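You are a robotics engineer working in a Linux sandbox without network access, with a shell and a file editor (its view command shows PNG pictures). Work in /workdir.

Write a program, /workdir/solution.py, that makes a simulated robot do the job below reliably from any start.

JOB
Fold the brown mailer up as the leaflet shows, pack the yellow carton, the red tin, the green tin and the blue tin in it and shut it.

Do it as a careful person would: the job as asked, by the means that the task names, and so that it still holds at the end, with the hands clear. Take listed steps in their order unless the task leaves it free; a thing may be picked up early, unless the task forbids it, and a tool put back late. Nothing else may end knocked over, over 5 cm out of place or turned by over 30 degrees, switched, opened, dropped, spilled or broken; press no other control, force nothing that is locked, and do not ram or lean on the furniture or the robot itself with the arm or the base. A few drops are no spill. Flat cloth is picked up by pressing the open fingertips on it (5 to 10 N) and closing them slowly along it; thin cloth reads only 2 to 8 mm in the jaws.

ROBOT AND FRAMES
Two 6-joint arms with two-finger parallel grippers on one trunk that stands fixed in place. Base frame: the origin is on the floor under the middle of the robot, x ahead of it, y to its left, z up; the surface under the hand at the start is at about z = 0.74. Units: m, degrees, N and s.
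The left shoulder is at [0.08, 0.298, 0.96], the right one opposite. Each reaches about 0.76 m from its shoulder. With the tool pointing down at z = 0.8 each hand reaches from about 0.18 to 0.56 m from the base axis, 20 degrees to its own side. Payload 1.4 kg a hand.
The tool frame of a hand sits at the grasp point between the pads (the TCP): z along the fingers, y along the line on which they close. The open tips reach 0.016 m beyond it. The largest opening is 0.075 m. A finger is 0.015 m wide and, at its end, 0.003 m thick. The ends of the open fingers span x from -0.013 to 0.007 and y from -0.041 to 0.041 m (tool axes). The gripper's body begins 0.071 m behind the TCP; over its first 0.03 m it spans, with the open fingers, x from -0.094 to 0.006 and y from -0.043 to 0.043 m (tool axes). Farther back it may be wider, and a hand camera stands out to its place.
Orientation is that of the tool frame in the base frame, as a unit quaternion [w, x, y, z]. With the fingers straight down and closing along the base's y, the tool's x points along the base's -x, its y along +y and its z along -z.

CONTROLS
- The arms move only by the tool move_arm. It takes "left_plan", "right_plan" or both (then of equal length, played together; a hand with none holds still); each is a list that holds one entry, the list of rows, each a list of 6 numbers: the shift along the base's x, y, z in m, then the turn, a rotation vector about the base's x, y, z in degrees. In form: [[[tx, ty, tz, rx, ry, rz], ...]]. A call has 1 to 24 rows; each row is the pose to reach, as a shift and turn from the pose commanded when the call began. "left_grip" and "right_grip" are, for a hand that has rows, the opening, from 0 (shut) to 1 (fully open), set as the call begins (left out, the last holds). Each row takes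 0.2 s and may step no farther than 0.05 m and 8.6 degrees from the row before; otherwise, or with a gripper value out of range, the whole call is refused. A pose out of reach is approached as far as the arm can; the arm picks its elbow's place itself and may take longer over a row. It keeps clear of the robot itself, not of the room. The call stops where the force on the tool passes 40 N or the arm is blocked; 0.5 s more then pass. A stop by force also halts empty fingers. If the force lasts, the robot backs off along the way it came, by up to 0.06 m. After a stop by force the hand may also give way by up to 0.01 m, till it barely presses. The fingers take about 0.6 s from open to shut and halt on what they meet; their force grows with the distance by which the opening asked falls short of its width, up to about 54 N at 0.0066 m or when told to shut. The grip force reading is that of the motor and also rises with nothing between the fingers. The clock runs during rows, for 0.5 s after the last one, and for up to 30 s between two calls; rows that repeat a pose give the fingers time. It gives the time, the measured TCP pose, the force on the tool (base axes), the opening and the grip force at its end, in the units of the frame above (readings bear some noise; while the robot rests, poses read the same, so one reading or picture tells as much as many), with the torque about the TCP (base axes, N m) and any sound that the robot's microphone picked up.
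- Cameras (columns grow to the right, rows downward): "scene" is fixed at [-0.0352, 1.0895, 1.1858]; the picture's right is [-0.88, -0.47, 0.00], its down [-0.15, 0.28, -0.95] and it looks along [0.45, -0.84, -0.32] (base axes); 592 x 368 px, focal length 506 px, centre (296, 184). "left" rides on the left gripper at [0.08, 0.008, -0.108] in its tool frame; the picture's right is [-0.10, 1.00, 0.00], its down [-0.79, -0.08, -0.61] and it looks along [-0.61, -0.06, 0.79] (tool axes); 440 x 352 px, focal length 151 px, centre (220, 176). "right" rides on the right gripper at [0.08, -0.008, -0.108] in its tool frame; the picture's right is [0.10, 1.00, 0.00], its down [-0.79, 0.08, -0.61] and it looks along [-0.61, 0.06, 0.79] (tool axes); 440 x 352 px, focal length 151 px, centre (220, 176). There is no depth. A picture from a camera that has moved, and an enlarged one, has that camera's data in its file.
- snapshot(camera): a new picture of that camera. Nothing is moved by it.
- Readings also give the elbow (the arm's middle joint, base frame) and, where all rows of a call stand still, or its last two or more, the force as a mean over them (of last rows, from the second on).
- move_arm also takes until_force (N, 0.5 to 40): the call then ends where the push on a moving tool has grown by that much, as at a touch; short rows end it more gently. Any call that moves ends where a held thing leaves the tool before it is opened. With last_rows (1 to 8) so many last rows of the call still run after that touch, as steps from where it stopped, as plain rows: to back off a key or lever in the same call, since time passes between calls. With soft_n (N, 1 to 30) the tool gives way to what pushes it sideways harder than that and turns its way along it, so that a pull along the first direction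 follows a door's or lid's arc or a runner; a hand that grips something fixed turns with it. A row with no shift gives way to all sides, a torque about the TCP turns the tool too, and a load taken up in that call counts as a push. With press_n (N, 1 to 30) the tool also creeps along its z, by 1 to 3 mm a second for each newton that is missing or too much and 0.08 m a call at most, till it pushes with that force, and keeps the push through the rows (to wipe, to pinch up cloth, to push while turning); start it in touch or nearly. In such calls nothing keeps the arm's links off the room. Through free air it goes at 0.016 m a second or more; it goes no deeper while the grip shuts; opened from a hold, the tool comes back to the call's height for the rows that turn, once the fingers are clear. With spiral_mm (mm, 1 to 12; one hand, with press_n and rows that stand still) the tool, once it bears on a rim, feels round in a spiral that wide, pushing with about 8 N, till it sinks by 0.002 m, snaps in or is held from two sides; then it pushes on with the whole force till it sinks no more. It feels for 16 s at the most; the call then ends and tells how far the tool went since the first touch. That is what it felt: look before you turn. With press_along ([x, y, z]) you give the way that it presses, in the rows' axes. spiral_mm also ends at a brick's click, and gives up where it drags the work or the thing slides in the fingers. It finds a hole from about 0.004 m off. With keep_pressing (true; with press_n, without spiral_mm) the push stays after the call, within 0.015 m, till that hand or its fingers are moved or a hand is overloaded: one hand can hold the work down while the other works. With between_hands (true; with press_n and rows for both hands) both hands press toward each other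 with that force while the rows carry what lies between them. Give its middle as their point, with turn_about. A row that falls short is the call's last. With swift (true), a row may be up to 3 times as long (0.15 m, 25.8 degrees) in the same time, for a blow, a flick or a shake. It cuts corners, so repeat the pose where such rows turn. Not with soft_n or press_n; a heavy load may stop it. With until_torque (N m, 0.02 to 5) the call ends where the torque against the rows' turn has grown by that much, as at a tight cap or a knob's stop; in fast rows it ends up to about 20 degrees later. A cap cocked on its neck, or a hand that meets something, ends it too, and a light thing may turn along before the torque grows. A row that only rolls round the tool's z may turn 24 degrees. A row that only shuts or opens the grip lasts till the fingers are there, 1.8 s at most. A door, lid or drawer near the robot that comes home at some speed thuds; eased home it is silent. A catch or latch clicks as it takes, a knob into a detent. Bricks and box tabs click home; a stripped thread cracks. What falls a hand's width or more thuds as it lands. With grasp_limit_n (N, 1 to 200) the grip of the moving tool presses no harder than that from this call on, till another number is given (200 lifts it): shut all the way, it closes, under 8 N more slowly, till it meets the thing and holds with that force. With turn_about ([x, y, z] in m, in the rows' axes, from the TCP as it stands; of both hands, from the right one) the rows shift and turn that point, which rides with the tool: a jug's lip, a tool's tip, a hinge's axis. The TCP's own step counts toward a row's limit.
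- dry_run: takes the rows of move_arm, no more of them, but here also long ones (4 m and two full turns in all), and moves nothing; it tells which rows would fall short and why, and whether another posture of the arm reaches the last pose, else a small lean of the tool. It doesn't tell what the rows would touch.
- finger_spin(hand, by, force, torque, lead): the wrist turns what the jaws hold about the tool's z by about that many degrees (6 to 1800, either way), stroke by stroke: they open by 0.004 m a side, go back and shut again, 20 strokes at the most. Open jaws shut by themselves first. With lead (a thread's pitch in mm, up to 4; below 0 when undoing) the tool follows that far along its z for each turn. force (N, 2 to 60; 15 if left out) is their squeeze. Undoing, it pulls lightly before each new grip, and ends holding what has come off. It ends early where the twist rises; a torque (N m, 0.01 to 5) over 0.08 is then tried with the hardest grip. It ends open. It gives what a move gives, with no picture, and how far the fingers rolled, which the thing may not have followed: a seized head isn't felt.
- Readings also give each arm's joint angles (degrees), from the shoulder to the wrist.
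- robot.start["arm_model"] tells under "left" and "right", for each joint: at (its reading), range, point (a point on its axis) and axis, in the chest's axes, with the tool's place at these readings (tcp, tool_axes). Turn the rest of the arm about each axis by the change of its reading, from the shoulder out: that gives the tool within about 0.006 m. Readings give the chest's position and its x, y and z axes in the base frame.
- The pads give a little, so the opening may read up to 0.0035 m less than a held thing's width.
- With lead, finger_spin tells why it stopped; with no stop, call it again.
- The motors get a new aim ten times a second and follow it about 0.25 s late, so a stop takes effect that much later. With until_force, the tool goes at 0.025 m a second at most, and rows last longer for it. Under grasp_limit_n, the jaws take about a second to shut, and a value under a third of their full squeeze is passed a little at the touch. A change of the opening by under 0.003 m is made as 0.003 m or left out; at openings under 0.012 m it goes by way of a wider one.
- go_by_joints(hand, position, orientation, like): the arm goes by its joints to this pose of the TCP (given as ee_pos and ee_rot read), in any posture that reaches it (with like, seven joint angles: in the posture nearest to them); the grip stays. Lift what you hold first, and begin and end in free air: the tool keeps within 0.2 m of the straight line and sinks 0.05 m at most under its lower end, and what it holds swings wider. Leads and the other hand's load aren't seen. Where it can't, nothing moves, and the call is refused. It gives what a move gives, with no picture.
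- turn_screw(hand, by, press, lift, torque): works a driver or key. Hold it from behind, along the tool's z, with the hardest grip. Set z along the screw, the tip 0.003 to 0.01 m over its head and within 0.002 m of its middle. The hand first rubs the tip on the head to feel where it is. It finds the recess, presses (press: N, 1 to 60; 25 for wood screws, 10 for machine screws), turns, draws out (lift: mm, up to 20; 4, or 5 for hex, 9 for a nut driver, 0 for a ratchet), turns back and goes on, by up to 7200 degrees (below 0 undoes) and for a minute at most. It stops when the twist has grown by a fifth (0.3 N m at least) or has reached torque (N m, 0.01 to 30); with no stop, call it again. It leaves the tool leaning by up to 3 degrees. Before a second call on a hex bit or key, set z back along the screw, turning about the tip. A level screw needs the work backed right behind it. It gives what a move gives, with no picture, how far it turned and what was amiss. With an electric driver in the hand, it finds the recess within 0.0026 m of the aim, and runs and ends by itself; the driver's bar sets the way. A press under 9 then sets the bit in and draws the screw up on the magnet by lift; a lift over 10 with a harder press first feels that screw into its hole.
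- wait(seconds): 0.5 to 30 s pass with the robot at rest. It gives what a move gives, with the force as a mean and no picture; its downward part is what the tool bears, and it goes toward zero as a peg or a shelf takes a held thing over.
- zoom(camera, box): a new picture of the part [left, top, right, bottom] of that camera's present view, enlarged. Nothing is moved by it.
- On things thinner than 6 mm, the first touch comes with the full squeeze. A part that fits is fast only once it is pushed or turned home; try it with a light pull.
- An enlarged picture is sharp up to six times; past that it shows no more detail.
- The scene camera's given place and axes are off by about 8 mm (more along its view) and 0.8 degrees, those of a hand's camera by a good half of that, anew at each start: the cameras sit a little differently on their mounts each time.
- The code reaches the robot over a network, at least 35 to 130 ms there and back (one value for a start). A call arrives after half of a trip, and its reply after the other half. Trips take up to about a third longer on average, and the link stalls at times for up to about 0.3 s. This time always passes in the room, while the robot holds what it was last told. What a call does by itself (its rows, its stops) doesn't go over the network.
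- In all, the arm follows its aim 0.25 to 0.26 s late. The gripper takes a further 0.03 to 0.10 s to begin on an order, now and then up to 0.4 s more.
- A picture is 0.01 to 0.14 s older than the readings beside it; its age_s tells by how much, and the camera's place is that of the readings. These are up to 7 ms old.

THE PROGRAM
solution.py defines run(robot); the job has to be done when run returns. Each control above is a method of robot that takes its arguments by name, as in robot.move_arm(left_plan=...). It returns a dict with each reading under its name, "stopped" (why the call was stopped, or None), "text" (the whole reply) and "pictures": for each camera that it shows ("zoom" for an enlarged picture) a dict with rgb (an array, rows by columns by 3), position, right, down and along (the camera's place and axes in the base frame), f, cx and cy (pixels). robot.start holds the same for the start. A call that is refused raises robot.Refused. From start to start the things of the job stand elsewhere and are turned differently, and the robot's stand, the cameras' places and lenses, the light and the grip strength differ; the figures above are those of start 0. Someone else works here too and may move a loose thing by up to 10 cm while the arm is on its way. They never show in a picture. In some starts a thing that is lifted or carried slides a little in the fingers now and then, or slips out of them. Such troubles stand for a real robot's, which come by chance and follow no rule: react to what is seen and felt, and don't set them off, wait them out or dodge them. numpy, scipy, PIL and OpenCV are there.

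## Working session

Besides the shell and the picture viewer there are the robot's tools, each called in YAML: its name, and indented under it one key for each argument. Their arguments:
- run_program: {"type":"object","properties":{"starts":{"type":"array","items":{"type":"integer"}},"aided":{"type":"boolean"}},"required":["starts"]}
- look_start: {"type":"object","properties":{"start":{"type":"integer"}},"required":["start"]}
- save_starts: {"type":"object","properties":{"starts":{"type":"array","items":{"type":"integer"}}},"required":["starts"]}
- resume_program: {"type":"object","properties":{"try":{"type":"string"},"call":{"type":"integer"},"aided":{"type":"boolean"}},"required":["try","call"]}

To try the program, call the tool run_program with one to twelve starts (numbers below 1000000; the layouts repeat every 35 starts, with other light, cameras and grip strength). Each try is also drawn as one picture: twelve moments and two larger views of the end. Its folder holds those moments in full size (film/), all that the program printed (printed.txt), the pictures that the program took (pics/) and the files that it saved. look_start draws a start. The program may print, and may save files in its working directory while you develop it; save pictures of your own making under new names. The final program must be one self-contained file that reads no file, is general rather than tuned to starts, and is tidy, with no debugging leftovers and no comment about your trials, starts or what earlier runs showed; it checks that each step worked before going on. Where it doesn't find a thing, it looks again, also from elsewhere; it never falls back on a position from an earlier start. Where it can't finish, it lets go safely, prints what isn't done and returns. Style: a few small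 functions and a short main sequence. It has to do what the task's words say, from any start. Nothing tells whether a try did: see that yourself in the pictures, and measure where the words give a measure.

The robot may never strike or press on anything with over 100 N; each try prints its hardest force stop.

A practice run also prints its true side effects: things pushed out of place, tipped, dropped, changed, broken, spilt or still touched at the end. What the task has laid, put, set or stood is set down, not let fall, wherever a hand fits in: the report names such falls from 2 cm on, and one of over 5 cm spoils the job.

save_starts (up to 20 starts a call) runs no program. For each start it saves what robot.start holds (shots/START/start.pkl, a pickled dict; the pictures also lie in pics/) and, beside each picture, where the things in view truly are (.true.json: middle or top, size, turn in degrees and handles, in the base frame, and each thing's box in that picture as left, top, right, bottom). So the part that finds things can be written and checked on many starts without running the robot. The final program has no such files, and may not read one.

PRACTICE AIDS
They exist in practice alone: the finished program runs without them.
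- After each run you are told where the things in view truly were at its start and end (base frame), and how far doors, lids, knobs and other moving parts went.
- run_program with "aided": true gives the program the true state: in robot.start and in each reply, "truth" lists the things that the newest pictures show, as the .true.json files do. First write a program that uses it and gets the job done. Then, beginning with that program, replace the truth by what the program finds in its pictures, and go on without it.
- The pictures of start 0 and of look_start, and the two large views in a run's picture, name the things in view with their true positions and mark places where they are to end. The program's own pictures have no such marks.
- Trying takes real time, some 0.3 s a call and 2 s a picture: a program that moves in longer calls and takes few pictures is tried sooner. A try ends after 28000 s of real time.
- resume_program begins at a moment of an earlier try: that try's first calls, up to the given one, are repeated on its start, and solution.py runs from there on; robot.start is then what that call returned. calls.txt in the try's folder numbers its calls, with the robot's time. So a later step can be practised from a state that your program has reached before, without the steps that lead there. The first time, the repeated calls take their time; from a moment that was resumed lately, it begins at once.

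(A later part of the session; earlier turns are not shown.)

```bash
cd /workdir && cat src/80_folding.py src/85_closing.py src/86_steps.py
```

```text
# ---------------------------------------------------------------- the strokes that fold the walls

def pry_ways(cell, arm, name, width, alongs, best):
    """Ways to pinch a flat panel between its edge and the card behind its crease, and to roll it up."""
    mailer, strokes = cell.mailer.folded({name: 0}), []
    out, axis = mailer.way(name, PANELS[name].out), mailer.way(name, PANELS[name].axis)
    for roll in (50, 42, 36, 30):
        rolls, ways = np.linspace(-1.5, roll, 5), []
        for along, lean, sign, cost in choices(alongs, near(0, 8, 5, 2), {1: 0, -1: 0}):
            point = mailer.point(name, along, width - 0.069, CARD / 2)
            start = touch(rot(out, lean) @ axes(-Z, np.cross(sign * out, -Z)), point, Z, TIP - sign * 0.0355 * Y)
            if cell.borne(point + FULL_GAP * out):
                ways.append((cost + abs(best - roll) / 2, [turn_about(point, axis, a) @ start for a in rolls]))
        shapes = [mailer.folded({name: max(a, 0) * 1.1}) for a in rolls]
        strokes += rank(cell, arm, ways, shapes, FULL_GAP, list(PANELS), depth=0.02)
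    return strokes


def pry_up(cell, stroke, force):
    """Give a flat panel a lasting bend, so that a finger fits under it."""
    approach(cell, stroke, Z)
    arm, roll = stroke.arm, offset(*stroke.tools[[0, -1]])[3:]
    out = unit(np.cross(Z, roll))
    inward = -np.sign(stroke.tools[0][:3, 1] @ out) * Y
    press_down(cell, arm, stroke.tools[0], force)
    start, arm.lead, arm.push_at = arm.tool, np.zeros(6), TIP + 0.02 * inward
    cell.follow(arm, [start], rest=1)
    cell.follow(arm, [start], grip=0.05, rest=5, grasp_limit_n=0.65 * force)
    start, gap, arm.push = arm.tool, arm.gap, -24 * Z
    pivot = apply(start, TIP + gap / 2 * inward)
    for share in (0.25, 0.5, 0.75, 1, 0.5):
        R, arm.push_at = rot(roll, share * np.linalg.norm(roll)) @ start[:3, :3], TIP + arm.gap / 2 * inward
        cell.follow(arm, [pose(pivot + (gap - arm.gap) / 2 * out - R @ arm.push_at, R)], pace=0.006)
    arm.slacken()
    cell.follow(arm, [arm.aim, moved(arm.aim, 0.002 * Z)], grip=FULL_GAP, rest=2, grasp_limit_n=200)
    let_go(cell, arm, -0.04 * arm.tool[:3, 2])


def lay_on(shape, name, turn, along, out):
    """The pose in which the shut fingers touch a panel's outer face, with their tips as near as may be to this point."""
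    normal = -shape.way(name, Z)
    tool = touch(shape.place[:3, :3] @ turn, shape.point(name, along, out, -CARD / 2), normal)
    balls = hand_balls(0)[:2 * len(FINGER)]
    local = apply(inv(shape.frames[name]) @ tool, balls[:, :3])
    return moved(tool, normal * (local[:, 2] + balls[:, 3])[PANELS[name].beyond(local) < 0.001].max(initial=0))


def skim(mailer, turn, u, v):
    """The pose with the fingertips just clear of the table at this place."""
    return touch(mailer.place[:3, :3] @ turn, apply(mailer.place, [u, v, 0.003]), Z)


def front_wall_ways(cell, arm):
    """Ways to slip the shut fingers under the front wall's edge, and to carry it up and over."""
    mailer, rest = cell.mailer, cell.mailer.angles['front']
    bends = [rest, rest, *np.linspace(rest + 10, 130, 7), 143, 154]
    shapes = [mailer.folded({'front': bend}) for bend in bends]
    edge = apply(inv(mailer.place), mailer.point('front', 0, 0.0646))[0]
    ways = []
    for along, lean, turned, spin, cost in choices(near(arm.side * 0.045, 0.03, 1, 1), near(52, 6, 2, 2.5), near(0, 12, 3, 1.5),
                                                   {0: 0, 180: 0}):
        turns = [leaning(np.interp(bend, (60, 138), (lean, 35)), 180 + turned, spin) for bend in bends]
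        path = [lay_on(shape, 'front', turn, along, 0.0646 - min(bend / 2000, 0.018)) for shape, turn, bend in zip(shapes, turns, bends)]
        entry = ([skim(mailer, turns[0], edge + u, along) for u in (-0.008, min(rest / 2500, 0.012))] if rest < 45
                 else [moved(path[0], mailer.way('front', -air * Z)) for air in (0.012, 0.004)])
        ways.append((cost, entry + path[2:]))
    return rank(cell, arm, ways, shapes, touched=['front'], depth=0.075, count=3)


def lid_lift_ways(cell, arm):
    """Ways to slip the shut fingers under a wing from the side, up to its root, and to lift the lid by it."""
    mailer, side = cell.mailer, arm.side
    shapes = [mailer.folded({'back': bend, 'lid': 0.15 * bend}) for bend in (0, 0, 0, 15, 35, 60, 88)]
    ways = []
    for lean, turned, cost in choices(near(55, 5, 1, 2), near(0, 12, 2, 1.5)):
        turn = leaning(lean, side * (90 + turned), 90 - 90 * side)
        entry = [skim(mailer, turn, 0.195, side * v) for v in (0.156, 0.12, 0.088)]
        ways.append((cost, entry + [moved(entry[2], shape.point('lid', 0, 0.0664) - shapes[0].point('lid', 0, 0.0664))
                                    for shape in shapes[3:]]))
    return rank(cell, arm, ways, shapes, touched=['lid', 'back'], ignored=[arm.name + ' wing'], count=3)


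def back_wall_ways(cell, arm):
    """Ways to bring the shut fingers behind the half-raised lid from the side, and to fold the back wall far over."""
    mailer, side, rest = cell.mailer, arm.side, cell.mailer.angles['back']
    bends = [rest, rest, *np.linspace(rest + 8, 154, 8)]
    shapes = [mailer.folded({'back': bend, 'lid': 4 if bend > rest else min(mailer.angles['lid'], 0)}) for bend in bends]
    ways = []
    for lean, toward, spin, cost in choices(near(52, 6, 1, 0), near(65, 15, 3, 0), near(0, 30, 6, 0)):
        path = [lay_on(shape, 'lid', leaning(np.interp(bend, (90, 154), (lean, 28)), side * toward, spin), side * 0.073, 0.018)
                for shape, bend in zip(shapes, bends)]
        aside = [moved(path[0], mailer.way('lid', [0, side * v, -0.008])) for v in (0.05, 0)]
        ways.append((cost, aside + path[2:]))
    return rank(cell, arm, ways, shapes, touched=['lid', 'back', arm.name + ' wing'], count=3, depth=0.04)


def ear_ways(cell, arm, end, far):
    """Ways to push an ear round its crease with the shut fingertips, low down and from the side."""
    mailer, name, sign = cell.mailer, f'{arm.name} {end} ear', -1 if end == 'front' else 1
    rest = mailer.angles[name]
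    bends = [rest - 11, rest, *np.linspace(rest + 20, far, int((far - rest) / 26) + 1)]
    shapes, steps = [mailer.folded({name: bend}) for bend in bends], []
    for shape, bend in zip(shapes, bends):
        best, ways = np.interp(bend, (0, 140), (58, 105)), []
        for lean, toward, spin, cost in choices(near(46, 8, 2, 0.7), near(best, 13, 2, 0.7), near(0, 20, 9, 0)):
            tool = lay_on(shape, name, leaning(lean, arm.side * (90 - sign * (90 - toward)), spin), -sign * 0.019, 0.04)
            air = -apply(inv(shape.frames[name]) @ tool, TIP)[2]
            ways.append((cost + (500 if bend < 50 else 150) * max(air - 0.008, 0), tool))
        steps.append(ways)
    return chain(cell, arm, steps, shapes[1:2] + shapes[1:], touched=[name], depth=0.06)


def upright_ways(cell, arm):
    return EarPress().ways(cell, arm, [cell.mailer])


def draw_upright(cell, hold):
    EarPress().take(cell, hold)
    cell.robot.wait(seconds=20)
    EarPress().leave(cell, hold.arm)


def sweep(cell, stroke, free, back, most=0.5, way=None, lag=0.03, seconds=9):
    """Play a stroke whose first poses meet no load, stay at its end while the crease sets, and go some poses back."""
    approach(cell, stroke, way)
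    arm, tools = stroke.arm, stroke.tools
    cell.follow(arm, tools[:free], pace=0.006)
    cell.shove(arm, [*tools[free:], tools[-1]], most, lag)
    cell.robot.wait(seconds=seconds)
    arm.slacken()
    cell.follow(arm, tools[::-1][1:back + 1])
    let_go(cell, arm, -0.06 * arm.tool[:3, 2])


def flap_ways(cell, arm, name, points, far, rest):
    """Ways to pinch a wing or the tuck at one of these points of the blank, to turn it to the far angles, and back to rest."""
    mailer = cell.mailer
    shapes = [mailer] + [mailer.folded({hinge: np.interp(step, (0, 4, 6), (mailer.angles[hinge], far[hinge], rest[hinge])) for hinge in far})
                         for step in range(7)]
    ways = []
    for (u, v), slant, sign, cost in choices(points, near(45, 15, 4, 0.5), {1: 0, -1: 0}):
        z = rot(Z, slant * arm.side) @ -X
        R = axes(z, np.cross(sign * Z, z))
        grip = pose([u, v * arm.side, CARD / 2] - R @ TIP, R)
        ways.append((cost, [mailer.frames[name] @ grip @ pose(-0.037 * Z)] + [shape.frames[name] @ grip for shape in shapes[1:]]))
    return rank(cell, arm, ways, shapes, [0.03, 0.03] + [0.003] * 6, ignored=[name], count=4)


def turn_flap(cell, stroke):
    approach(cell, stroke)
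    arm, tools = stroke.arm, stroke.tools
    cell.follow(arm, tools[1:2], rest=1)
    cell.follow(arm, tools[1:2], grip=0, rest=4, grasp_limit_n=40)
    cell.shove(arm, tools[2:6], 0.5)
    cell.robot.wait(seconds=8)
    cell.shove(arm, tools[6:], 0.5)
    let_go(cell, arm, -0.05 * arm.tool[:3, 2], 0.03)


# Raising a side, step by step: the angles of its outer, top and inner creases, how far from the inner crease the
# fingertips touch, the hand's lean, and its push (N). The fingers let it spring back once, to set on near the crease.
RAISE = [(5, 1, 30, 0.05, 54, 0), (20, 3, 34, 0.047, 54, 0), (45, 4, 32, 0.047, 50, 0), (72, 5, 30, 0.047, 44, 0),
         (28, 2, 22, 0.009, 54, 0), (58, 4, 24, 0.009, 44, 0), (80, 5, 28, 0.009, 35, 0), (90, 8, 36, 0.009, 30, 4),
         (90, 25, 38, 0.009, 26, 10), (90, 50, 40, 0.009, 20, 14), (90, 75, 42, 0.009, 14, 14), (90, 90, 45, 0.009, 10, 12)]
# Rolling it over with the jaws astride: the same, but with the air at the outer fingertip in place of a push.
ROLL = [(68, 62, 28, 0.044, 36, 0.014), (80, 60, 27, 0.044, 36, 0.001), (90, 60, 27, 0.044, 30, 0), (90, 72, 34, 0.044, 25, 0),
        (90, 80, 42, 0.044, 21, 0), (90, 85, 52, 0.048, 16, 0), (90, 87, 63, 0.053, 10, 0), (90, 87, 74, 0.058, 2, 0),
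        (90, 90, 90, 0.058, 0, 0)]


def side_angles(side, outer, top, inner):
    return {side + ' outer': outer, side + ' top': top, side + ' inner': inner}


def side_shape(mailer, side, outer, top, inner):
    ears = {f'{side} {end} ear': max(mailer.angles[f'{side} {end} ear'], outer) for end in ('front', 'back')}
    return mailer.folded(side_angles(side, outer, top, inner) | ears | {'back': 90})


def rank_side(cell, arm, ways, shapes, gaps=0):
    return rank(cell, arm, ways, shapes, gaps, [arm.name + ' inner'], depth=0.075, count=3,
                ignored=[f'{arm.name} {part}' for part in ('outer', 'top', 'front ear', 'back ear')])


def side_raise_ways(cell, arm):
    """Ways to slip the shut fingers under an inner wall, to raise the side, and to bend its narrow top over the ears."""
    mailer, name = cell.mailer, arm.name + ' inner'
    shapes = [side_shape(mailer, arm.name, *step[:3]) for step in RAISE]
    edge, ways = max(abs(apply(inv(mailer.place), mailer.point(name, 0, 0.0633))[1]), 0.23), []
    for along, pitch, cost in side_choices():
        turns = [side_turn(arm, step[4], pitch * (1 - step[4] / 54)) for step in RAISE]
        ways.append((cost, [skim(mailer, turns[0], along, arm.side * (edge + v)) for v in (0.008, -0.012)]
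                     + [lay_on(shape, name, turn, along, step[3]) for shape, turn, step in zip(shapes, turns, RAISE)]))
    return rank_side(cell, arm, ways, [mailer, mailer.folded({'back': 90})] + shapes)


def raise_side(cell, stroke):
    approach(cell, stroke, Z)
    arm, tools = stroke.arm, stroke.tools
    cell.follow(arm, tools[[0, 0, 1]], pace=0.006)
    for tool, shape, (*_, force) in zip(tools[2:], stroke.shapes[2:], RAISE):
        arm.push = force * shape.way(arm.name + ' inner', Z)
        cell.shove(arm, [tool], 0.6, rest=1)
    cell.robot.wait(seconds=5)
    arm.slacken()
    out = cell.mailer.way('base', arm.side * Y)
    cell.follow(arm, [moved(arm.aim, rise * Z + way * out) for rise, way in ((0, 0), (0.012, 0.01), (0.02, 0.04), (0.04, 0.06))])


def side_roll_ways(cell, arm):
    """Ways to roll a raised side's inner wall down with one finger while the other bears on the outer wall, and to squeeze."""
    mailer, inner, outer = cell.mailer, arm.name + ' inner', arm.name + ' outer'
    first = np.minimum([mailer.angles[name] for name in side_angles(arm.name, 0, 0, 0)], ROLL[0][:3])
    shapes = [side_shape(mailer, arm.name, *step[:3]) for step in [first, *ROLL]]
    ways = []
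    for along, pitch, cost in side_choices():
        path, gaps = [], []
        for shape, (*_, radius, lean, air) in zip(shapes, [(0.044, 38, 0.05), *ROLL]):
            R = mailer.place[:3, :3] @ side_turn(arm, lean, pitch)
            point, outward = shape.point(inner, along, radius, -CARD / 2), -shape.way(outer, Z)
            gap = (shape.point(outer, 0, 0, -CARD / 2 - air) - point) @ outward / abs(R[:, 1] @ outward)
            gaps.append(min(gap, FULL_GAP))
            path.append(pose(point - R @ (TIP - arm.side * gaps[-1] / 2 * Y), R))
        ways.append((cost, [moved(path[0], -0.008 * mailer.way(inner, Z))] + path[1:]))
    return rank_side(cell, arm, ways, shapes, gaps)


def squeeze_side(cell, stroke):
    """Squeeze a rolled side flat, rocking so that the tabs ride over the floor, and wipe them down into their slots."""
    arm, tool = stroke.arm, stroke.tools[-1]
    foot = apply(tool, TIP + arm.side * stroke.gaps[-1] / 2 * Y)
    for lean in (0, 9, -2, 8, -2, 7, -2, 6):
        if arm.gap > 0.0115:
            R = tool[:3, :3] @ rot(X, arm.side * lean)
            cell.follow(arm, [pose(foot - R @ (TIP + arm.side * (arm.gap / 2 - 0.002) * Y), R)], pace=0.004, grip=0, rest=3, grasp_limit_n=28)
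    cell.follow(arm, [tool], grip=0, rest=5, grasp_limit_n=40)
    if not 0.006 < arm.gap < 0.0105:
        return False
    cell.follow(arm, [tool], grip=arm.gap + 0.0005, rest=4, grasp_limit_n=200)
    arm.push = -10 * Z
    cell.follow(arm, [moved(tool, -0.004 * Z)], pace=0.002, rest=2)
    return True


def roll_side(cell, stroke):
    """Roll the side over and squeeze it, and then press on its ridge to send the tabs home."""
    approach(cell, stroke)
    arm, steps = stroke.arm, list(zip(stroke.tools, stroke.gaps))
    for tool, gap in steps[1:-1]:
        cell.shove(arm, [tool], 0.4, grip=gap, grasp_limit_n=15)
    if not squeeze_side(cell, stroke):
        for tool, gap in steps[-2:1:-1]:
            cell.follow(arm, [tool], grip=gap, grasp_limit_n=200)
        raise Failed('the side does not lie flat')
    let_go(cell, arm, 0.08 * Z, 0.03)
    along = apply(inv(stroke.place) @ stroke.tools[-1], TIP)[0]
    ridge = touch(stroke.tools[-1][:3, :3], apply(stroke.place, [along, arm.side * 0.098, 0.068]), Z)
    cell.follow(arm, [moved(ridge, 0.015 * Z)], grip=0, rest=4)
    cell.settle(arm)
    press_down(cell, arm, ridge, 24)
    let_go(cell, arm, 0.04 * Z)


# ---------------------------------------------------------------- shutting

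def astride(R, point, toward, gap):
    """The pose with the tip of one pad at a point, and the other pad a gap away on this side of it."""
    return pose(point - R @ (TIP - np.sign(R[:, 1] @ toward) * gap / 2 * Y), R)


def wing_ways(cell, arm, bend=154, radius=0.037):
    """Ways to push a wing round with one finger, and to squeeze it toward the lid, which the other finger backs."""
    mailer, name = cell.mailer, arm.name + ' wing'
    rest, back = mailer.angles[name], -mailer.way('lid', Z)
    bends = np.r_[rest - 14, np.linspace(rest, 90, 4), 110, 128, 144, bend]
    shapes = [mailer.folded({name: max(a, rest)}) for a in bends]
    points = [mailer.folded({name: a}).point(name, -0.02, radius, -CARD / 2 - 0.003 * (a < 70)) for a in bends]
    gaps = [0.05 if a <= 90 else (mailer.point('lid', 0, 0, -CARD / 2) - point) @ back + max(130 - a, 0) / 4000 for a, point in zip(bends, points)]
    ways = []
    for lean, toward, spin, cost in choices(near(65, 10, 2, 0.7), near(90, 8, 2, 1.5), {90: 0, -90: 0}):
        R = mailer.place[:3, :3] @ leaning(lean, arm.side * toward, spin)
        ways.append((cost, [astride(R, point, back, gap) for point, gap in zip(points, gaps)]))
    return rank(cell, arm, ways, shapes, gaps, [name, 'lid'], count=3, depth=0.075)


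def fold_wing(cell, stroke):
    approach(cell, stroke)
    arm, steps = stroke.arm, list(zip(stroke.tools, stroke.gaps))
    for tool, gap in steps[1:] + steps[-1:]:
        cell.shove(arm, [tool], 0.6, grip=gap, pace=0.005, rest=1)
    cell.robot.wait(seconds=8)
    for tool, gap in steps[-2:-6:-1]:
        cell.follow(arm, [tool], grip=gap)
    let_go(cell, arm, -0.04 * arm.tool[:3, 2])


def shut_ways(cell, arm):
    """Ways to take lid and tuck between the jaws, to squeeze the tuck in, and to bring the lid down with the rear finger."""
    mailer, crease = cell.mailer, cell.mailer.way('lid', Y)
    lid, tuck = mailer.angles['lid'], mailer.angles['tuck']
    steps = [(lid, tuck), (lid, tuck), (max(lid, 18), tuck + 8), (max(lid, 20), 90), (max(lid, 20), 108), (max(lid, 40), 108),
             (60, 108), (71, 106), (73, 100), (77, 97), (84, 93), (89, 90)]
    shapes = [mailer.folded({'lid': a, 'tuck': b}) for a, b in steps]
    on_tuck, on_lid = (np.array([shape.point(name, 0, out, -CARD / 2) for shape in shapes]) for name, out in (('tuck', 0.04), ('lid', 0.085)))
    chords = on_lid - on_tuck
    chords[:2] = chords[2] + 0.004 * unit(chords[2])
    chords[8:] = [gap * mailer.way('base', [cosd(slope), 0, sind(slope)]) for gap, slope in ((0.05, 16), (0.052, 0), (0.056, -6), (0.056, -8))]
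    on_tuck[8:] = on_lid[8:] - chords[8:]
    gaps, ways = np.linalg.norm(chords, axis=1), []
    for along, lean, spin, cost in choices(near(0, 0.02, 2, 1), near(0, 12, 3, 1), {1: 0, -1: 0}):
        path = []
        for point, across, gap in zip(on_tuck, unit(chords), gaps):
            z = rot(across, lean) @ np.cross(crease, across)
            path.append(astride(axes(z, np.cross(spin * across, z)), point + along * crease, across, gap))
        ways.append((cost, [path[0] @ pose(-0.02 * Z)] + path[1:]))
    return rank(cell, arm, ways, shapes, gaps, ['lid', 'tuck', 'front'], count=3, depth=0.02)


def shut_lid(cell, stroke):
    approach(cell, stroke)
    arm, tools = stroke.arm, stroke.tools
    for tool, gap in zip(tools[1:], stroke.gaps[1:]):
        cell.shove(arm, [tool], 0.6, grip=gap, pace=0.005, rest=1)
    rear = np.sign(tools[-1][:3, 1] @ cell.mailer.way('base', X)) * Y
    arm.lead, arm.push, arm.push_at = arm.lead / 2, -10 * Z, TIP + arm.gap / 2 * rear
    cell.follow(arm, tools[-1:], rest=2)
    cell.robot.wait(seconds=15)
    let_go(cell, arm, 0.06 * Z)


# ---------------------------------------------------------------- the steps of the leaflet

class Fold:
    """One step: the hands and strokes that can do it, the other hand's hold, and the crease angles that it leaves.

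    It has worked where the first of these creases stands within the span. A step that serves another is due whenever that one is.
    """

    def __init__(self, what, hands, ways, play, hold, leaves, span, serves=None):
        self.what, self.hands, self.ways, self.play, self.hold = what, hands, ways, play, hold
        self.leaves, self.span, self.serves = leaves, span, serves

    def angle(self, mailer):
        return mailer.angles[next(iter(self.leaves))]

    def stands(self, cell):
        return self.span[0] <= self.angle(cell.mailer) <= self.span[1]

    def due(self, cell):
        return self.serves.due(cell) if self.serves else not self.stands(cell)

    def plan(self, cell):
        """The best stroke with its hold, and their score; None where there is no way."""
        strokes, plans = [stroke for name in self.hands for stroke in self.ways(cell, cell.arms[name])], []
        for stroke in sorted(strokes, key=lambda stroke: -stroke.score):
            if self.hold is None:
                return stroke.score, stroke, None
            if not plans or stroke.score + 6 > max(plan[0] for plan in plans):
                plans += [(stroke.score + hold.score, stroke, hold)
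                          for hold in self.hold.ways(cell, cell.other(stroke.arm), stroke.shapes, stroke.balls())]
        return max(plans, key=lambda plan: plan[0], default=None)

    def do(self, cell, stroke, hold):
        """Play the stroke, clear the hands away, and look at what came of it. Tells whether it has worked."""
        busy, played = (hold or stroke).arm, False
        cell.park(cell.other(busy))
        try:
            if hold:
                self.hold.take(cell, hold)
                busy = stroke.arm
            self.play(cell, stroke)
            played = True
        except Failed:
            withdraw(cell, busy)
        if hold and busy is stroke.arm:
            self.hold.leave(cell, hold.arm)
        was, leaves = cell.mailer.angles, {name: a for name, a in self.leaves.items() if name not in cell.locked}
        spans = {name: (was[name] - 12, was[name] + 40) for name in HINGES if name in cell.loose and 'wing' in name}
        spans |= {name: (min(a, was[name]) - 12, max(a, was[name]) + 12) for name, a in leaves.items()}
        cell.mailer = cell.mailer.folded(leaves if played else {})
        cell.inspect(spans)
        return played and self.stands(cell)


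class Pry(Fold):
    """A step that only has to get a panel's edge off the table, by whichever crease."""

    def __init__(self, name, width, alongs, roll, force, rest):
        super().__init__('pry up the ' + name, SIDE, partial(pry_ways, name=name, width=width, alongs=alongs, best=roll),
                         partial(pry_up, force=force), None, {name: rest}, (10, 360))

    def angle(self, mailer):
        return sum(mailer.angles[name] for name in lineage(*self.leaves))


class Raise(Fold):
    """A step that has to leave a side half up, and its upper part bent over."""

    def __init__(self, side):
        super().__init__(f'raise the {side} side', [side], side_raise_ways, raise_side,
                         Press((0, -0.02, 0.02), SIDE[side] * np.array([-0.03, -0.06, 0])), side_angles(side, 50, 50, 24), (35, 100))

    def angle(self, mailer):
        outer, top, inner = (mailer.angles[name] for name in self.leaves)
        return min(outer, top + inner - 10)


class Latch(Fold):
    """A step that rolls a side over till its tabs are heard to click, which fixes its ears and the end walls too."""

    def __init__(self, side, hold):
        leaves = dict.fromkeys([side + part for part in (' outer', ' top', ' inner', ' front ear', ' back ear')] + ['front', 'back'], 90)
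        super().__init__(f'roll over the {side} side', [side], side_roll_ways, roll_side, hold, leaves, (80, 100))

    def due(self, cell):
        return not cell.locked.issuperset(self.leaves)

    def do(self, cell, stroke, hold):
        if not super().do(cell, stroke, hold) or cell.clicks < 2:
            return False
        cell.mailer, cell.clicks = cell.mailer.folded(self.leaves), 0
        cell.locked |= set(self.leaves)
        cell.loose -= cell.locked
        return True


def ear(side, end, far=155, serves=None):
    """An ear has to stand square: farther out it would jam the side wall as that comes up."""
    return Fold(f'turn in the {side} {end} ear', [side], partial(ear_ways, end=end, far=far), partial(sweep, free=2, back=4, lag=0.01),
                Press((0, -0.02, 0.02), SIDE[side] * np.array([0, -0.03, -0.06])), {f'{side} {end} ear': 90, end: 84}, (62, 120), serves)


def straight_wing(side):
    name = side + ' wing'
    return Fold(f'straighten the {name}', [side], partial(flap_ways, name=name, points={(0.205, 0.127): 0}, far={name: -24}, rest={name: -2}),
                turn_flap, Press((0, -0.02, 0.02), SIDE[side] * np.array([-0.06, -0.03, -0.15])), {name: -2}, (-20, 10))


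def wing(side):
    return Fold(f'fold the {side} wing', [side], wing_ways, fold_wing, Pinch(), {side + ' wing': 93}, (84, 112))


END_WALLS = [
    Pry('right wing', 0.0568, near(0.017, 0.012, 1, 2), 42, 23, 17),
    Pry('front', 0.0646, {-0.05: 0, 0.05: 0, -0.075: 2, 0.075: 2}, 50, 27, 26),
    Fold('fold up the front wall', SIDE, front_wall_ways, partial(sweep, free=2, back=5, most=1.3, way=Z, seconds=25),
         Press((0.04, 0.055), (0, -0.04, 0.04)), {'front': 87, 'left front ear': -20, 'right front ear': -20}, (77, 105)),
    Fold('lift the lid', ['right'], lid_lift_ways, partial(sweep, free=3, back=2, way=Z),
         Press((0, -0.015), (0.03, 0.06, 0)), {'back': 50, 'lid': 4, 'right wing': 25}, (36, 105)),
    Fold('fold up the back wall', ['right'], back_wall_ways, partial(sweep, free=2, back=5, most=1.3, seconds=25),
         Press((0, 0.02, -0.02), (0.19, 0.205)), {'back': 88, 'right wing': 20, 'left wing': 0, 'left back ear': -17, 'right back ear': -17}, (77, 105)),
    straight_wing('right')]
RAISING = {side: Raise(side) for side in SIDE}
SIDE_WALLS = [
    *[Pry(side + ' inner', 0.0643, {0: 0, -0.008: 1}, 42, 24, 18) for side in SIDE],
    *[ear(side, end) for side in SIDE for end in ('back', 'front')], *map(straight_wing, SIDE),
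    Fold('draw the end walls upright', ['right'], upright_ways, draw_upright, None, {'front': 88, 'back': 88}, (80, 105), RAISING['left']),
    RAISING['left'], Latch('left', RAISING['left'].hold),
    *[ear('right', end, 148, RAISING['right']) for end in ('back', 'front')],
    RAISING['right'], Latch('right', Pinch())]
FLAPS = [
    wing('left'), wing('right'),
    Fold('fold the tuck', SIDE, partial(flap_ways, name='tuck', points={(0.278, 0.06): 0, (0.278, 0.04): 1, (0.278, 0.02): 2},
                                        far={'tuck': 105, 'lid': -40}, rest={'tuck': 62, 'lid': 8}), turn_flap,
         Pinch(), {'tuck': 62, 'lid': -3}, (48, 95))]
LID = [Fold('shut the lid', SIDE, shut_ways, shut_lid, None, {'lid': 90, 'tuck': 90}, (84, 100))]
```

```bash
cd /workdir && cat src/88_main.py src/70_strokes.py
```

```text
# ---------------------------------------------------------------- the job

def places(xs, ys, yaws):
    """Places for the mailer, the best first; the arguments are families of values with costs."""
    return [on_table(x, y, yaw) for x, y, yaw, _ in sorted(choices(xs, ys, yaws), key=lambda mix: mix[-1])]


def next_stop(cell, goal):
    """Where the mailer can slide to on its way to the goal: the goal itself, a place short of the leaflet, or None."""
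    def free(start, end):
        room = [cell.room_at(shape.rim()).min() for shape in cell.mailer.at(start).slid(end, 9)]
        return min(room) > min(room[0] - 0.004, 0.012) and room[-1] > 0.012 and cell.borne(end[:3, 3], 0.07)

    here, way = cell.mailer.place, offset(cell.mailer.place, goal)
    shares = sorted(itertools.product((1, 0.6, 0.3, 0), (1, 1.4), (1, 0.5, 0)), key=lambda share: np.abs(np.subtract(share, 1)).sum())
    stops = (shifted(here, way * [x, y, 0, 0, 0, yaw]) for x, y, yaw in shares)
    return next((stop for stop in stops if free(stop, goal) and free(here, stop)), None) if free(goal, goal) else None


def rehearse(cell, folds, place):
    """How many of these folds could be done in turn with the mailer at this place and the goods out of the way."""
    stage = copy.copy(cell)
    stage.mailer, stage.items, stage.variety = cell.mailer.at(place), {}, 0
    for count, fold in enumerate(folds):
        if fold.due(stage):
            if fold.plan(stage) is None:
                return count
            stage.mailer = stage.mailer.folded(fold.leaves)
    return len(folds)


def choose_place(cell, folds, candidates):
    """The number of the first place at which all of these folds can be done, or else the most of them."""
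    counts = {}
    for number, place in enumerate(candidates):
        if next_stop(cell, place) is not None:
            counts[number] = rehearse(cell, folds, place)
            if counts[number] == len(folds) or len(counts) > 8 and any(counts.values()):
                break
    if not any(counts.values()):
        raise Failed(f'there is no room to {folds[0].what}')
    return max(counts, key=counts.get)


def bring(cell, goal):
    """Slide the mailer to a place, with the goods out of its way."""
    for _ in range(6):
        stop = next_stop(cell, goal)
        if stop is not None and clear_away(cell, cell.mailer.slid(stop, 7) + [cell.mailer.at(goal)]):
            cell.inspect()
        if stop is None or within(cell.mailer.place, goal, 0.012, 3):
            return
        ways, play = (pull_ways, pull) if cell.mailer.angles['left outer'] > 80 else (drag_ways, drag)
        paths = (cell.mailer.slid(blend(cell.mailer.place, stop, share), 7) for share in (1, 0.6, 0.3))
        strokes = next(filter(None, (ways(cell, shapes) for shapes in paths)), None)
        if strokes is None:
            return
        try:
            play(cell, strokes)
            cell.mailer = strokes[0].shapes[-1]
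        except Failed:
            back_off(cell)
        cell.inspect()


def attempt(cell, fold, place, plan):
    """Try a fold once, by this plan or else after bringing the mailer to this place. Tells whether it has worked."""
    try:
        if not plan:
            bring(cell, place)
            plan = fold.plan(cell)
        return bool(plan) and fold.do(cell, *plan[1:])
    except Failed:
        back_off(cell)
        cell.inspect()
        return False


def work(cell, folds, candidates):
    """Do these folds in turn, moving the mailer where it leaves no room; after a failure, go over them anew in other ways."""
    number, place, failures, untried = 0, None, [0] * len(folds), [list(candidates) for _ in folds]
    while number < len(folds):
        fold, cell.variety = folds[number], min(3 * failures[number], 9)
        if fold.due(cell):
            stay = place is not None and within(cell.mailer.place, place, 0.03, 10) and failures[number] not in (4, 6)
            plan = stay and fold.plan(cell)
            if not plan:
                place = untried[number].pop(choose_place(cell, folds[number:], untried[number]))
            if not attempt(cell, fold, place, plan):
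                failures[number] += 1
                if failures[number] > 7:
                    raise Failed(f'the hands did not manage to {fold.what}')
                number = -1
        number += 1
    cell.variety = 0


def find_things(cell):
    calibrate(cell)
    locate(cell, GOODS)
    cell.inspect()


def fold_walls(cell):
    work(cell, END_WALLS, places({0.39: 0, 0.41: 1, 0.37: 1, 0.355: 3}, {-0.1: 0, -0.06: 0.6, -0.14: 0.5, -0.18: 2}, {-42: 0, -50: 0.7, -36: 1.2}))
    work(cell, SIDE_WALLS, places({0.39: 0, 0.405: 1.5, 0.375: 1.4, 0.35: 3}, near(-0.07, 0.04, 3, 0.5), {1: 0, 8: 1.5, -7: 2, 16: 4}))


def pack(cell):
    missing = list(GOODS)
    for _ in range(3):
        for name in missing:
            move_item(cell, name, spots_inside(cell, name), partial(inside, cell.mailer))
        missing = not_packed(cell)
        if not missing:
            cell.items = {}
            return cell.inspect()
        locate(cell, missing)
    raise Failed(f'the {missing[0]} does not stay in the box')


def shut(cell):
    work(cell, FLAPS, [cell.mailer.place] + places(near(0.36, 0.02, 2, 1), near(-0.07, 0.04, 2, 0.5), near(0, 12, 1, 1.5)))
    work(cell, LID, places(near(0.36, 0.02, 2, 1), {-0.03: 0, -0.07: 0.5, -0.11: 2}, {-40: 0, -50: 0.7, -30: 1.2}))


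def let_be(cell):
    """Let go of everything, and bring the hands clear as far as may be."""
    try:
        back_off(cell)
        for arm in cell.arms.values():
            cell.park(arm)
    except Failed:
        print('The hands could not be brought clear.')


JOB = {'finding the things': find_things, 'folding the mailer': fold_walls, 'packing it': pack, 'shutting it': shut}


def run(robot):
    cell, left = Cell(robot), list(JOB)
    try:
        for step in JOB.values():
            step(cell)
            left.pop(0)
    except (Failed, robot.Refused) as why:
        print(f'Stopped, as {why}. Not done: {", ".join(left)}.')
        if cell.mailer is not None:
            let_be(cell)


# ---------------------------------------------------------------- planning strokes

def touch(R, point, normal, tip=TIP):
    """Tool poses that lay the fingertips on a surface at this point; the normal points to the fingers' side."""
    return pose(point + (np.abs(normal @ R) @ TIP_HALF)[..., None] * normal - R @ tip, R)


def choices(*families):
    """Every mix of some families of values, with its cost; a family maps values to costs."""
    for mix in itertools.product(*[family.items() for family in families]):
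        yield *[value for value, _ in mix], sum(cost for _, cost in mix)


def near(best, step, count, cost):
    """A family of values round the best one, which cost more with each step."""
    return {best + i * step: abs(i) * cost for i in range(-count, count + 1)}


class Stroke:
    """A way of one tool, with the shape that the mailer has at each of its poses."""

    def __init__(self, arm, tools, shapes, gaps, score):
        self.arm, self.tools, self.shapes, self.gaps, self.score = arm, tools, shapes, gaps, score
        self.place = shapes[0].place

    def balls(self):
        balls = [coarse(self.arm.balls(q, gap)) for q, gap in zip(self.arm.joints_for(self.tools), self.gaps)]
        return [np.concatenate(part) for part in zip(*balls)]

    def follow(self, mailer):
        """Go along with a small shift of the mailer."""
        if not within(self.place, mailer.place, 0.01, 4):
            raise Failed('the mailer keeps moving')
        self.tools, self.place = mailer.place @ inv(self.place) @ self.tools, mailer.place


def rank(cell, arm, ways, shapes, gap=0, touched=(), ignored=(), beside=None, count=1, depth=0.03):
    """The best of these ways (pairs of cost and poses): within reach, with room all round, and cheap.

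    The last `depth` of the fingers may meet the touched panels. beside holds balls to keep clear of.
    """
    if not ways:
        return []
    cost, tools = (np.array(column) for column in zip(*ways))
    joints, gap = arm.joints_for(tools), np.broadcast_to(gap, len(shapes))
    reach = joint_room(joints).min(1) - np.maximum(np.abs(np.diff(joints, axis=1)).max((1, 2), initial=0) - 90, 0)
    cost = cost + np.maximum(15 - reach, 0) * 0.5 + cell.random.uniform(0, cell.variety, len(cost))
    order, strokes = [i for i in np.argsort(cost, kind='stable') if reach[i] > 3], []
    others = [name for name in PANELS if name not in touched and name not in ignored]
    for first in range(0, len(order), 40):
        keep = np.array(order[first:first + 40])
        if len(strokes) >= count and strokes[count - 1].score > 12 - cost[keep[0]]:
            break
        room = np.full(len(keep), 0.012)
        for step in np.argsort(np.arange(len(shapes)) % 3, kind='stable'):
            centres, radii = balls = arm.balls(joints[keep, step], gap[step])
            back = np.r_[np.tile(TIP[2] - FINGER[:, 2], 2), np.ones(len(radii) - 2 * len(FINGER))]
            gaps = [cell.fixed_gaps(balls), (centres[..., 2] - TABLE - radii)[:, back > 0.03].min(1) * 2,
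                    (shapes[step].clearance(centres[:, back > depth], touched) - radii[back > depth]).min(1),
                    (shapes[step].clearance(centres, others) - radii).min(1)]
            if beside is not None:
                gaps.append((ball_gaps(coarse(balls), beside) - 0.014) / 2)
            room = np.min([room] + gaps, 0)
            keep, room = keep[room > 0], room[room > 0]
            if not len(keep):
                break
        strokes += [Stroke(arm, tools[i], shapes, gap, left * 1000 - cost[i]) for i, left in zip(keep, room)]
        strokes.sort(key=lambda stroke: -stroke.score)
    return strokes[:count]


def chain(cell, arm, steps, shapes, **rules):
    """The best ways that take one of the poses of each step (pairs of cost and pose), with little change and room between them."""
    chains, totals, last = [[]], np.zeros(1), None
    for ways, shape in zip(steps, shapes):
        options = rank(cell, arm, [(cost, [tool]) for cost, tool in ways], [shape], count=len(ways), **rules)
        if not options:
            return []
        joints, scores = arm.joints_for(np.array([option.tools[0] for option in options])), [option.score for option in options]
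        changes = np.zeros((len(joints), 1, 6)) if last is None else last - joints[:, None]
        table = totals + np.array(scores)[:, None] - np.abs(changes).max(-1) / 5 - 1000 * (np.abs(changes).max(-1) > 28)
        rows, best = np.arange(len(table))[:, None], np.argsort(-table, 1)[:, :3]
        centres, radii = arm.balls(joints[:, None] + changes[rows, best] / 2, 0)
        table = table[rows, best] - 1000 * (shape.clearance(centres[:, :, radii > 0.012]) < radii[radii > 0.012]).any(-1)
        chains = [chains[i] + [option] for i, option in zip(best[rows[:, 0], table.argmax(1)], options)]
        totals, last = table.max(1), joints
    return [Stroke(arm, np.array([step.tools[0] for step in chains[i]]), shapes, chains[i][0].gaps.repeat(len(shapes)),
                   min(step.score for step in chains[i])) for i in np.argsort(-totals)[:3] if totals[i] > -500]


def flat_panels(shapes):
    return [name for name in PANELS if all(shape.frames[name][2, 2] > 0.995 for shape in shapes)]


def side_turn(arm, lean, pitch):
    """The hand leaning to its own side of the mailer, and pitched toward the robot, with the jaws across the side wall."""
    return rot(Y, -pitch) @ leaning(lean, arm.side * 90, 90 - 90 * arm.side)


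def side_choices():
    return choices(near(0, 0.0125, 2, 1.5), {0: 0, 7: 1, 14: 2, 21: 3.5, 28: 5})


# ---------------------------------------------------------------- holding and sliding the mailer

def approach(cell, stroke, way=None):
    """Come to just short of a stroke's first pose, along the fingers or this way, and see that the mailer is still there."""
    arm, way = stroke.arm, -stroke.tools[0][:3, 2] if way is None else way
    stops = moved(stroke.tools[0], np.array([[0.012], [0.02], [0.03]]) * way)
    joints = arm.joints_for(stops)
    free = (joint_room(joints) > 0) & (cell.fixed_gaps(arm.balls(joints)) > 0)
    cell.travel(arm, stops[free[1:].sum()], stroke.gaps[0])
    if not cell.other(arm).push.any() and not cell.look():
        raise Failed('the mailer is not where it was')
    stroke.follow(cell.mailer)
    cell.follow(arm, [moved(stroke.tools[0], 0.008 * way)], rest=1)
    cell.settle(arm)


def press_down(cell, arm, tool, force):
    """From just above, press the fingertips down at this pose. Returns how much higher they rest."""
    arm.push = -2 * Z
    cell.follow(arm, [moved(tool, -0.001 * Z)], pace=0.004, rest=1)
    arm.push = -7 * Z
    cell.follow(arm, [tool], rest=1)
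    higher = arm.tip[2] - apply(tool, TIP)[2]
    for share in (0.6, 1):
        arm.push = -max(share * force, 7) * Z
        cell.follow(arm, [moved(tool, higher * Z)], rest=1)
    return higher


def let_go(cell, arm, way, gap=None):
    """Stop pushing, open to this gap, and draw the hand away."""
    arm.slacken()
    if gap is not None:
        cell.follow(arm, [arm.aim], grip=gap, rest=3, grasp_limit_n=200)
    cell.follow(arm, [arm.aim, moved(arm.aim, way)], pace=0.015)


def withdraw(cell, arm):
    let_go(cell, arm, -0.05 * arm.tool[:3, 2], min(arm.gap + 0.02, FULL_GAP) if arm.gap > 0.001 else None)


class Press:
    """A hold with the open fingertips on the flat card, at some mix of these places; the first ones are the best."""

    def __init__(self, us, vs):
        self.spots = {(u, v): 100 * (abs(u - us[0]) + abs(v - vs[0])) for u in us for v in vs}

    def ways(self, cell, arm, shapes, beside):
        turns, flat = list(choices(near(0, 15, 12, 0), near(0, 12, 3, 1.5))), flat_panels(shapes)
        R, costs = np.array([rot(Z, spin) @ rot(Y, pitch) @ DOWN for spin, pitch, _ in turns]), np.array([cost for *_, cost in turns])
        place, back, holds = shapes[0].place, pose(-np.r_[np.zeros(len(shapes)), 0.04, 0.08][:, None] * Z), []
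        for gap in (FULL_GAP, 0.045):
            ways = []
            for (u, v), extra in self.spots.items():
                tips = [u, v, 0] + np.array([1, -1])[:, None, None] * R[:, :, 1] * (gap / 2 + 0.002)
                borne = np.any([(PANELS[name].beyond(tips) < -0.005).all(0) for name in flat], 0) & cell.borne(apply(place, tips)).all(0)
                ways += [(cost + extra + 70 * (FULL_GAP - gap), place @ tool @ back)
                         for cost, tool in zip(costs[borne], touch(R[borne], np.array([u, v, CARD]), Z))]
            holds += rank(cell, arm, ways, shapes + shapes[:1] * 2, gap, flat, beside=beside, depth=0.02)
        return holds

    def take(self, cell, hold):
        approach(cell, hold, Z)
        press_down(cell, hold.arm, hold.tools[0], 23)

    def leave(self, cell, arm):
        let_go(cell, arm, -0.08 * arm.tool[:3, 2])


class Pinch:
    """A hold with a finished side wall, or else the front wall, between the jaws."""

    def ways(self, cell, arm, shapes, beside=None):
        grips = [(cost, side_turn(arm, 0, pitch), (along, arm.side * 0.0998, 0.014)) for along, pitch, cost in side_choices()]
        grips += [(cost + 5, rot(X, -arm.side * tilt) @ rot(Z, spin) @ DOWN, (-0.0645, arm.side * along, 0.028 + abs(tilt) / 5000))
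                  for along, tilt, spin, cost in choices(near(0.035, 0.015, 2, 0.5), near(10, 10, 4, 0.5), {90: 0, -90: 0})]
        shapes = shapes[:1] + shapes + shapes[-1:]
        places = np.array([shape.frames['back'] for shape in shapes]) @ inv(Mailer(np.eye(4), {'back': 90}).frames['back'])
        places = moved(places, np.r_[0.061, [0] * (len(shapes) - 2), 0.061][:, None] * Z)
        return rank(cell, arm, [(cost, places @ touch(R, np.array(point), Z)) for cost, R, point in grips], shapes, 0.026,
                    ignored=[arm.name + ' back ear'], beside=beside)

    def take(self, cell, hold):
        approach(cell, hold, Z)
        arm, astride = hold.arm, hold.tools[1:2]
        cell.follow(arm, astride, rest=1)
        cell.settle(arm)
        cell.follow(arm, astride, grip=0, rest=4, grasp_limit_n=50)
        arm.push = -12 * Z
        cell.follow(arm, hold.tools[2:3], pace=0.003, rest=1)
        cell.mailer = cell.mailer.folded({'back': 90})
        cell.look()

    def leave(self, cell, arm):
        let_go(cell, arm, 0.075 * Z, 0.03)


class EarPress:
    """A hold with an open fingertip on top of each ear of a side: closing them draws both end walls upright."""

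    def ways(self, cell, arm, shapes, beside=None):
        mailer, ears = shapes[0], [f'{arm.name} {end} ear' for end in ('front', 'back')]
        tops = apply(inv(mailer.place), [mailer.point(name, sign * 0.029, 0.034) for name, sign in zip(ears, (-1, 1))])
        spot, rises = [tops[:, 0].mean() / 2, tops[:, 1].mean(), tops[:, 2].max()], np.r_[np.zeros(len(shapes)), 0.04][:, None] * Z
        ways = [(cost, moved(mailer.place @ touch(rot(Z, spin) @ rot(Y, pitch) @ rot(X, roll) @ DOWN, np.array(spot), Z), rises))
                for spin, pitch, roll, cost in choices({90: 0, -90: 0}, near(0, 7, 3, 1.5), near(0, 3, 1, 3))]
        return rank(cell, arm, ways, shapes + shapes[:1], FULL_GAP, ears, beside=beside, depth=0.02)

    def take(self, cell, hold):
        approach(cell, hold, Z)
        arm = hold.arm
        press_down(cell, arm, hold.tools[0], 12)
        for gap, force in ((0.058, 16), (0.042, 20)):
            arm.push = -force * Z
            cell.follow(arm, [moved(arm.aim, -0.002 * Z)], grip=gap, rest=5, grasp_limit_n=8)

    def leave(self, cell, arm):
        let_go(cell, arm, 0.04 * Z)
        cell.follow(arm, [arm.aim], grip=FULL_GAP, grasp_limit_n=200)


def drag_ways(cell, shapes):
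    """A way for each hand to draw the blank through these shapes with its fingertips on a side panel."""
    strokes = []
    for arm in cell.arms.values():
        ways = [(cost, [shape.place @ touch(leaning(lean, toward, spin), np.array([u, v * arm.side, CARD]), Z) for shape in shapes])
                for u, v, lean, toward, spin, cost in choices(near(0, 0.04, 1, 2), near(0.135, 0.06, 1, 2), {0: 0, 15: 3},
                                                              near(0, 90, 2, 0), near(0, 30, 5, 0))]
        ways = [(cost, tools) for cost, tools in ways if cell.borne(np.array(tools)[:, :3, 3]).all()]
        strokes += rank(cell, arm, ways, shapes, touched=flat_panels(shapes), beside=strokes[0].balls() if strokes else None, depth=0.02)
    return strokes * (len(strokes) == 2)


def drag(cell, strokes):
    cell.park(strokes[1].arm)
    for stroke in strokes:
        cell.travel(stroke.arm, moved(stroke.tools[0], 0.03 * Z), 0)
    for stroke in strokes:
        approach(cell, stroke, Z)
        stroke.tools = moved(stroke.tools, press_down(cell, stroke.arm, stroke.tools[0], 9) * Z)
    for stroke in strokes:
        way = unit(apply(stroke.tools[-1], TIP) - apply(stroke.tools[-3], TIP))
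        stroke.arm.push, stroke.tools[-1] = -9 * Z + 3 * way, moved(stroke.tools[-1], 0.004 * way)
    for steps in ([1, 2], [3, 4], [5, 6], [6]):
        cell.follow_both({stroke.arm: stroke.tools[steps] for stroke in strokes})
        for stroke in strokes:
            cell.make_up(stroke.arm, [1, 1, 0, 1, 1, 1])
    for arm in cell.arms.values():
        arm.slacken()
    cell.follow_both({arm: [arm.aim, moved(arm.aim, 0.05 * Z)] for arm in cell.arms.values()}, pace=0.015)


def pull_ways(cell, shapes):
    """The best way for a hand to draw the box through these shapes by a wall."""
    return sorted([way for arm in cell.arms.values() for way in Pinch().ways(cell, arm, shapes[:1] + shapes)], key=lambda way: way.score)[-1:]


def pull(cell, strokes):
    hold, = strokes
    cell.park(cell.other(hold.arm))
    Pinch().take(cell, hold)
    hold.arm.push = -3 * Z
    cell.follow(hold.arm, hold.tools[3:-1], rest=1)
    Pinch().leave(cell, hold.arm)
```

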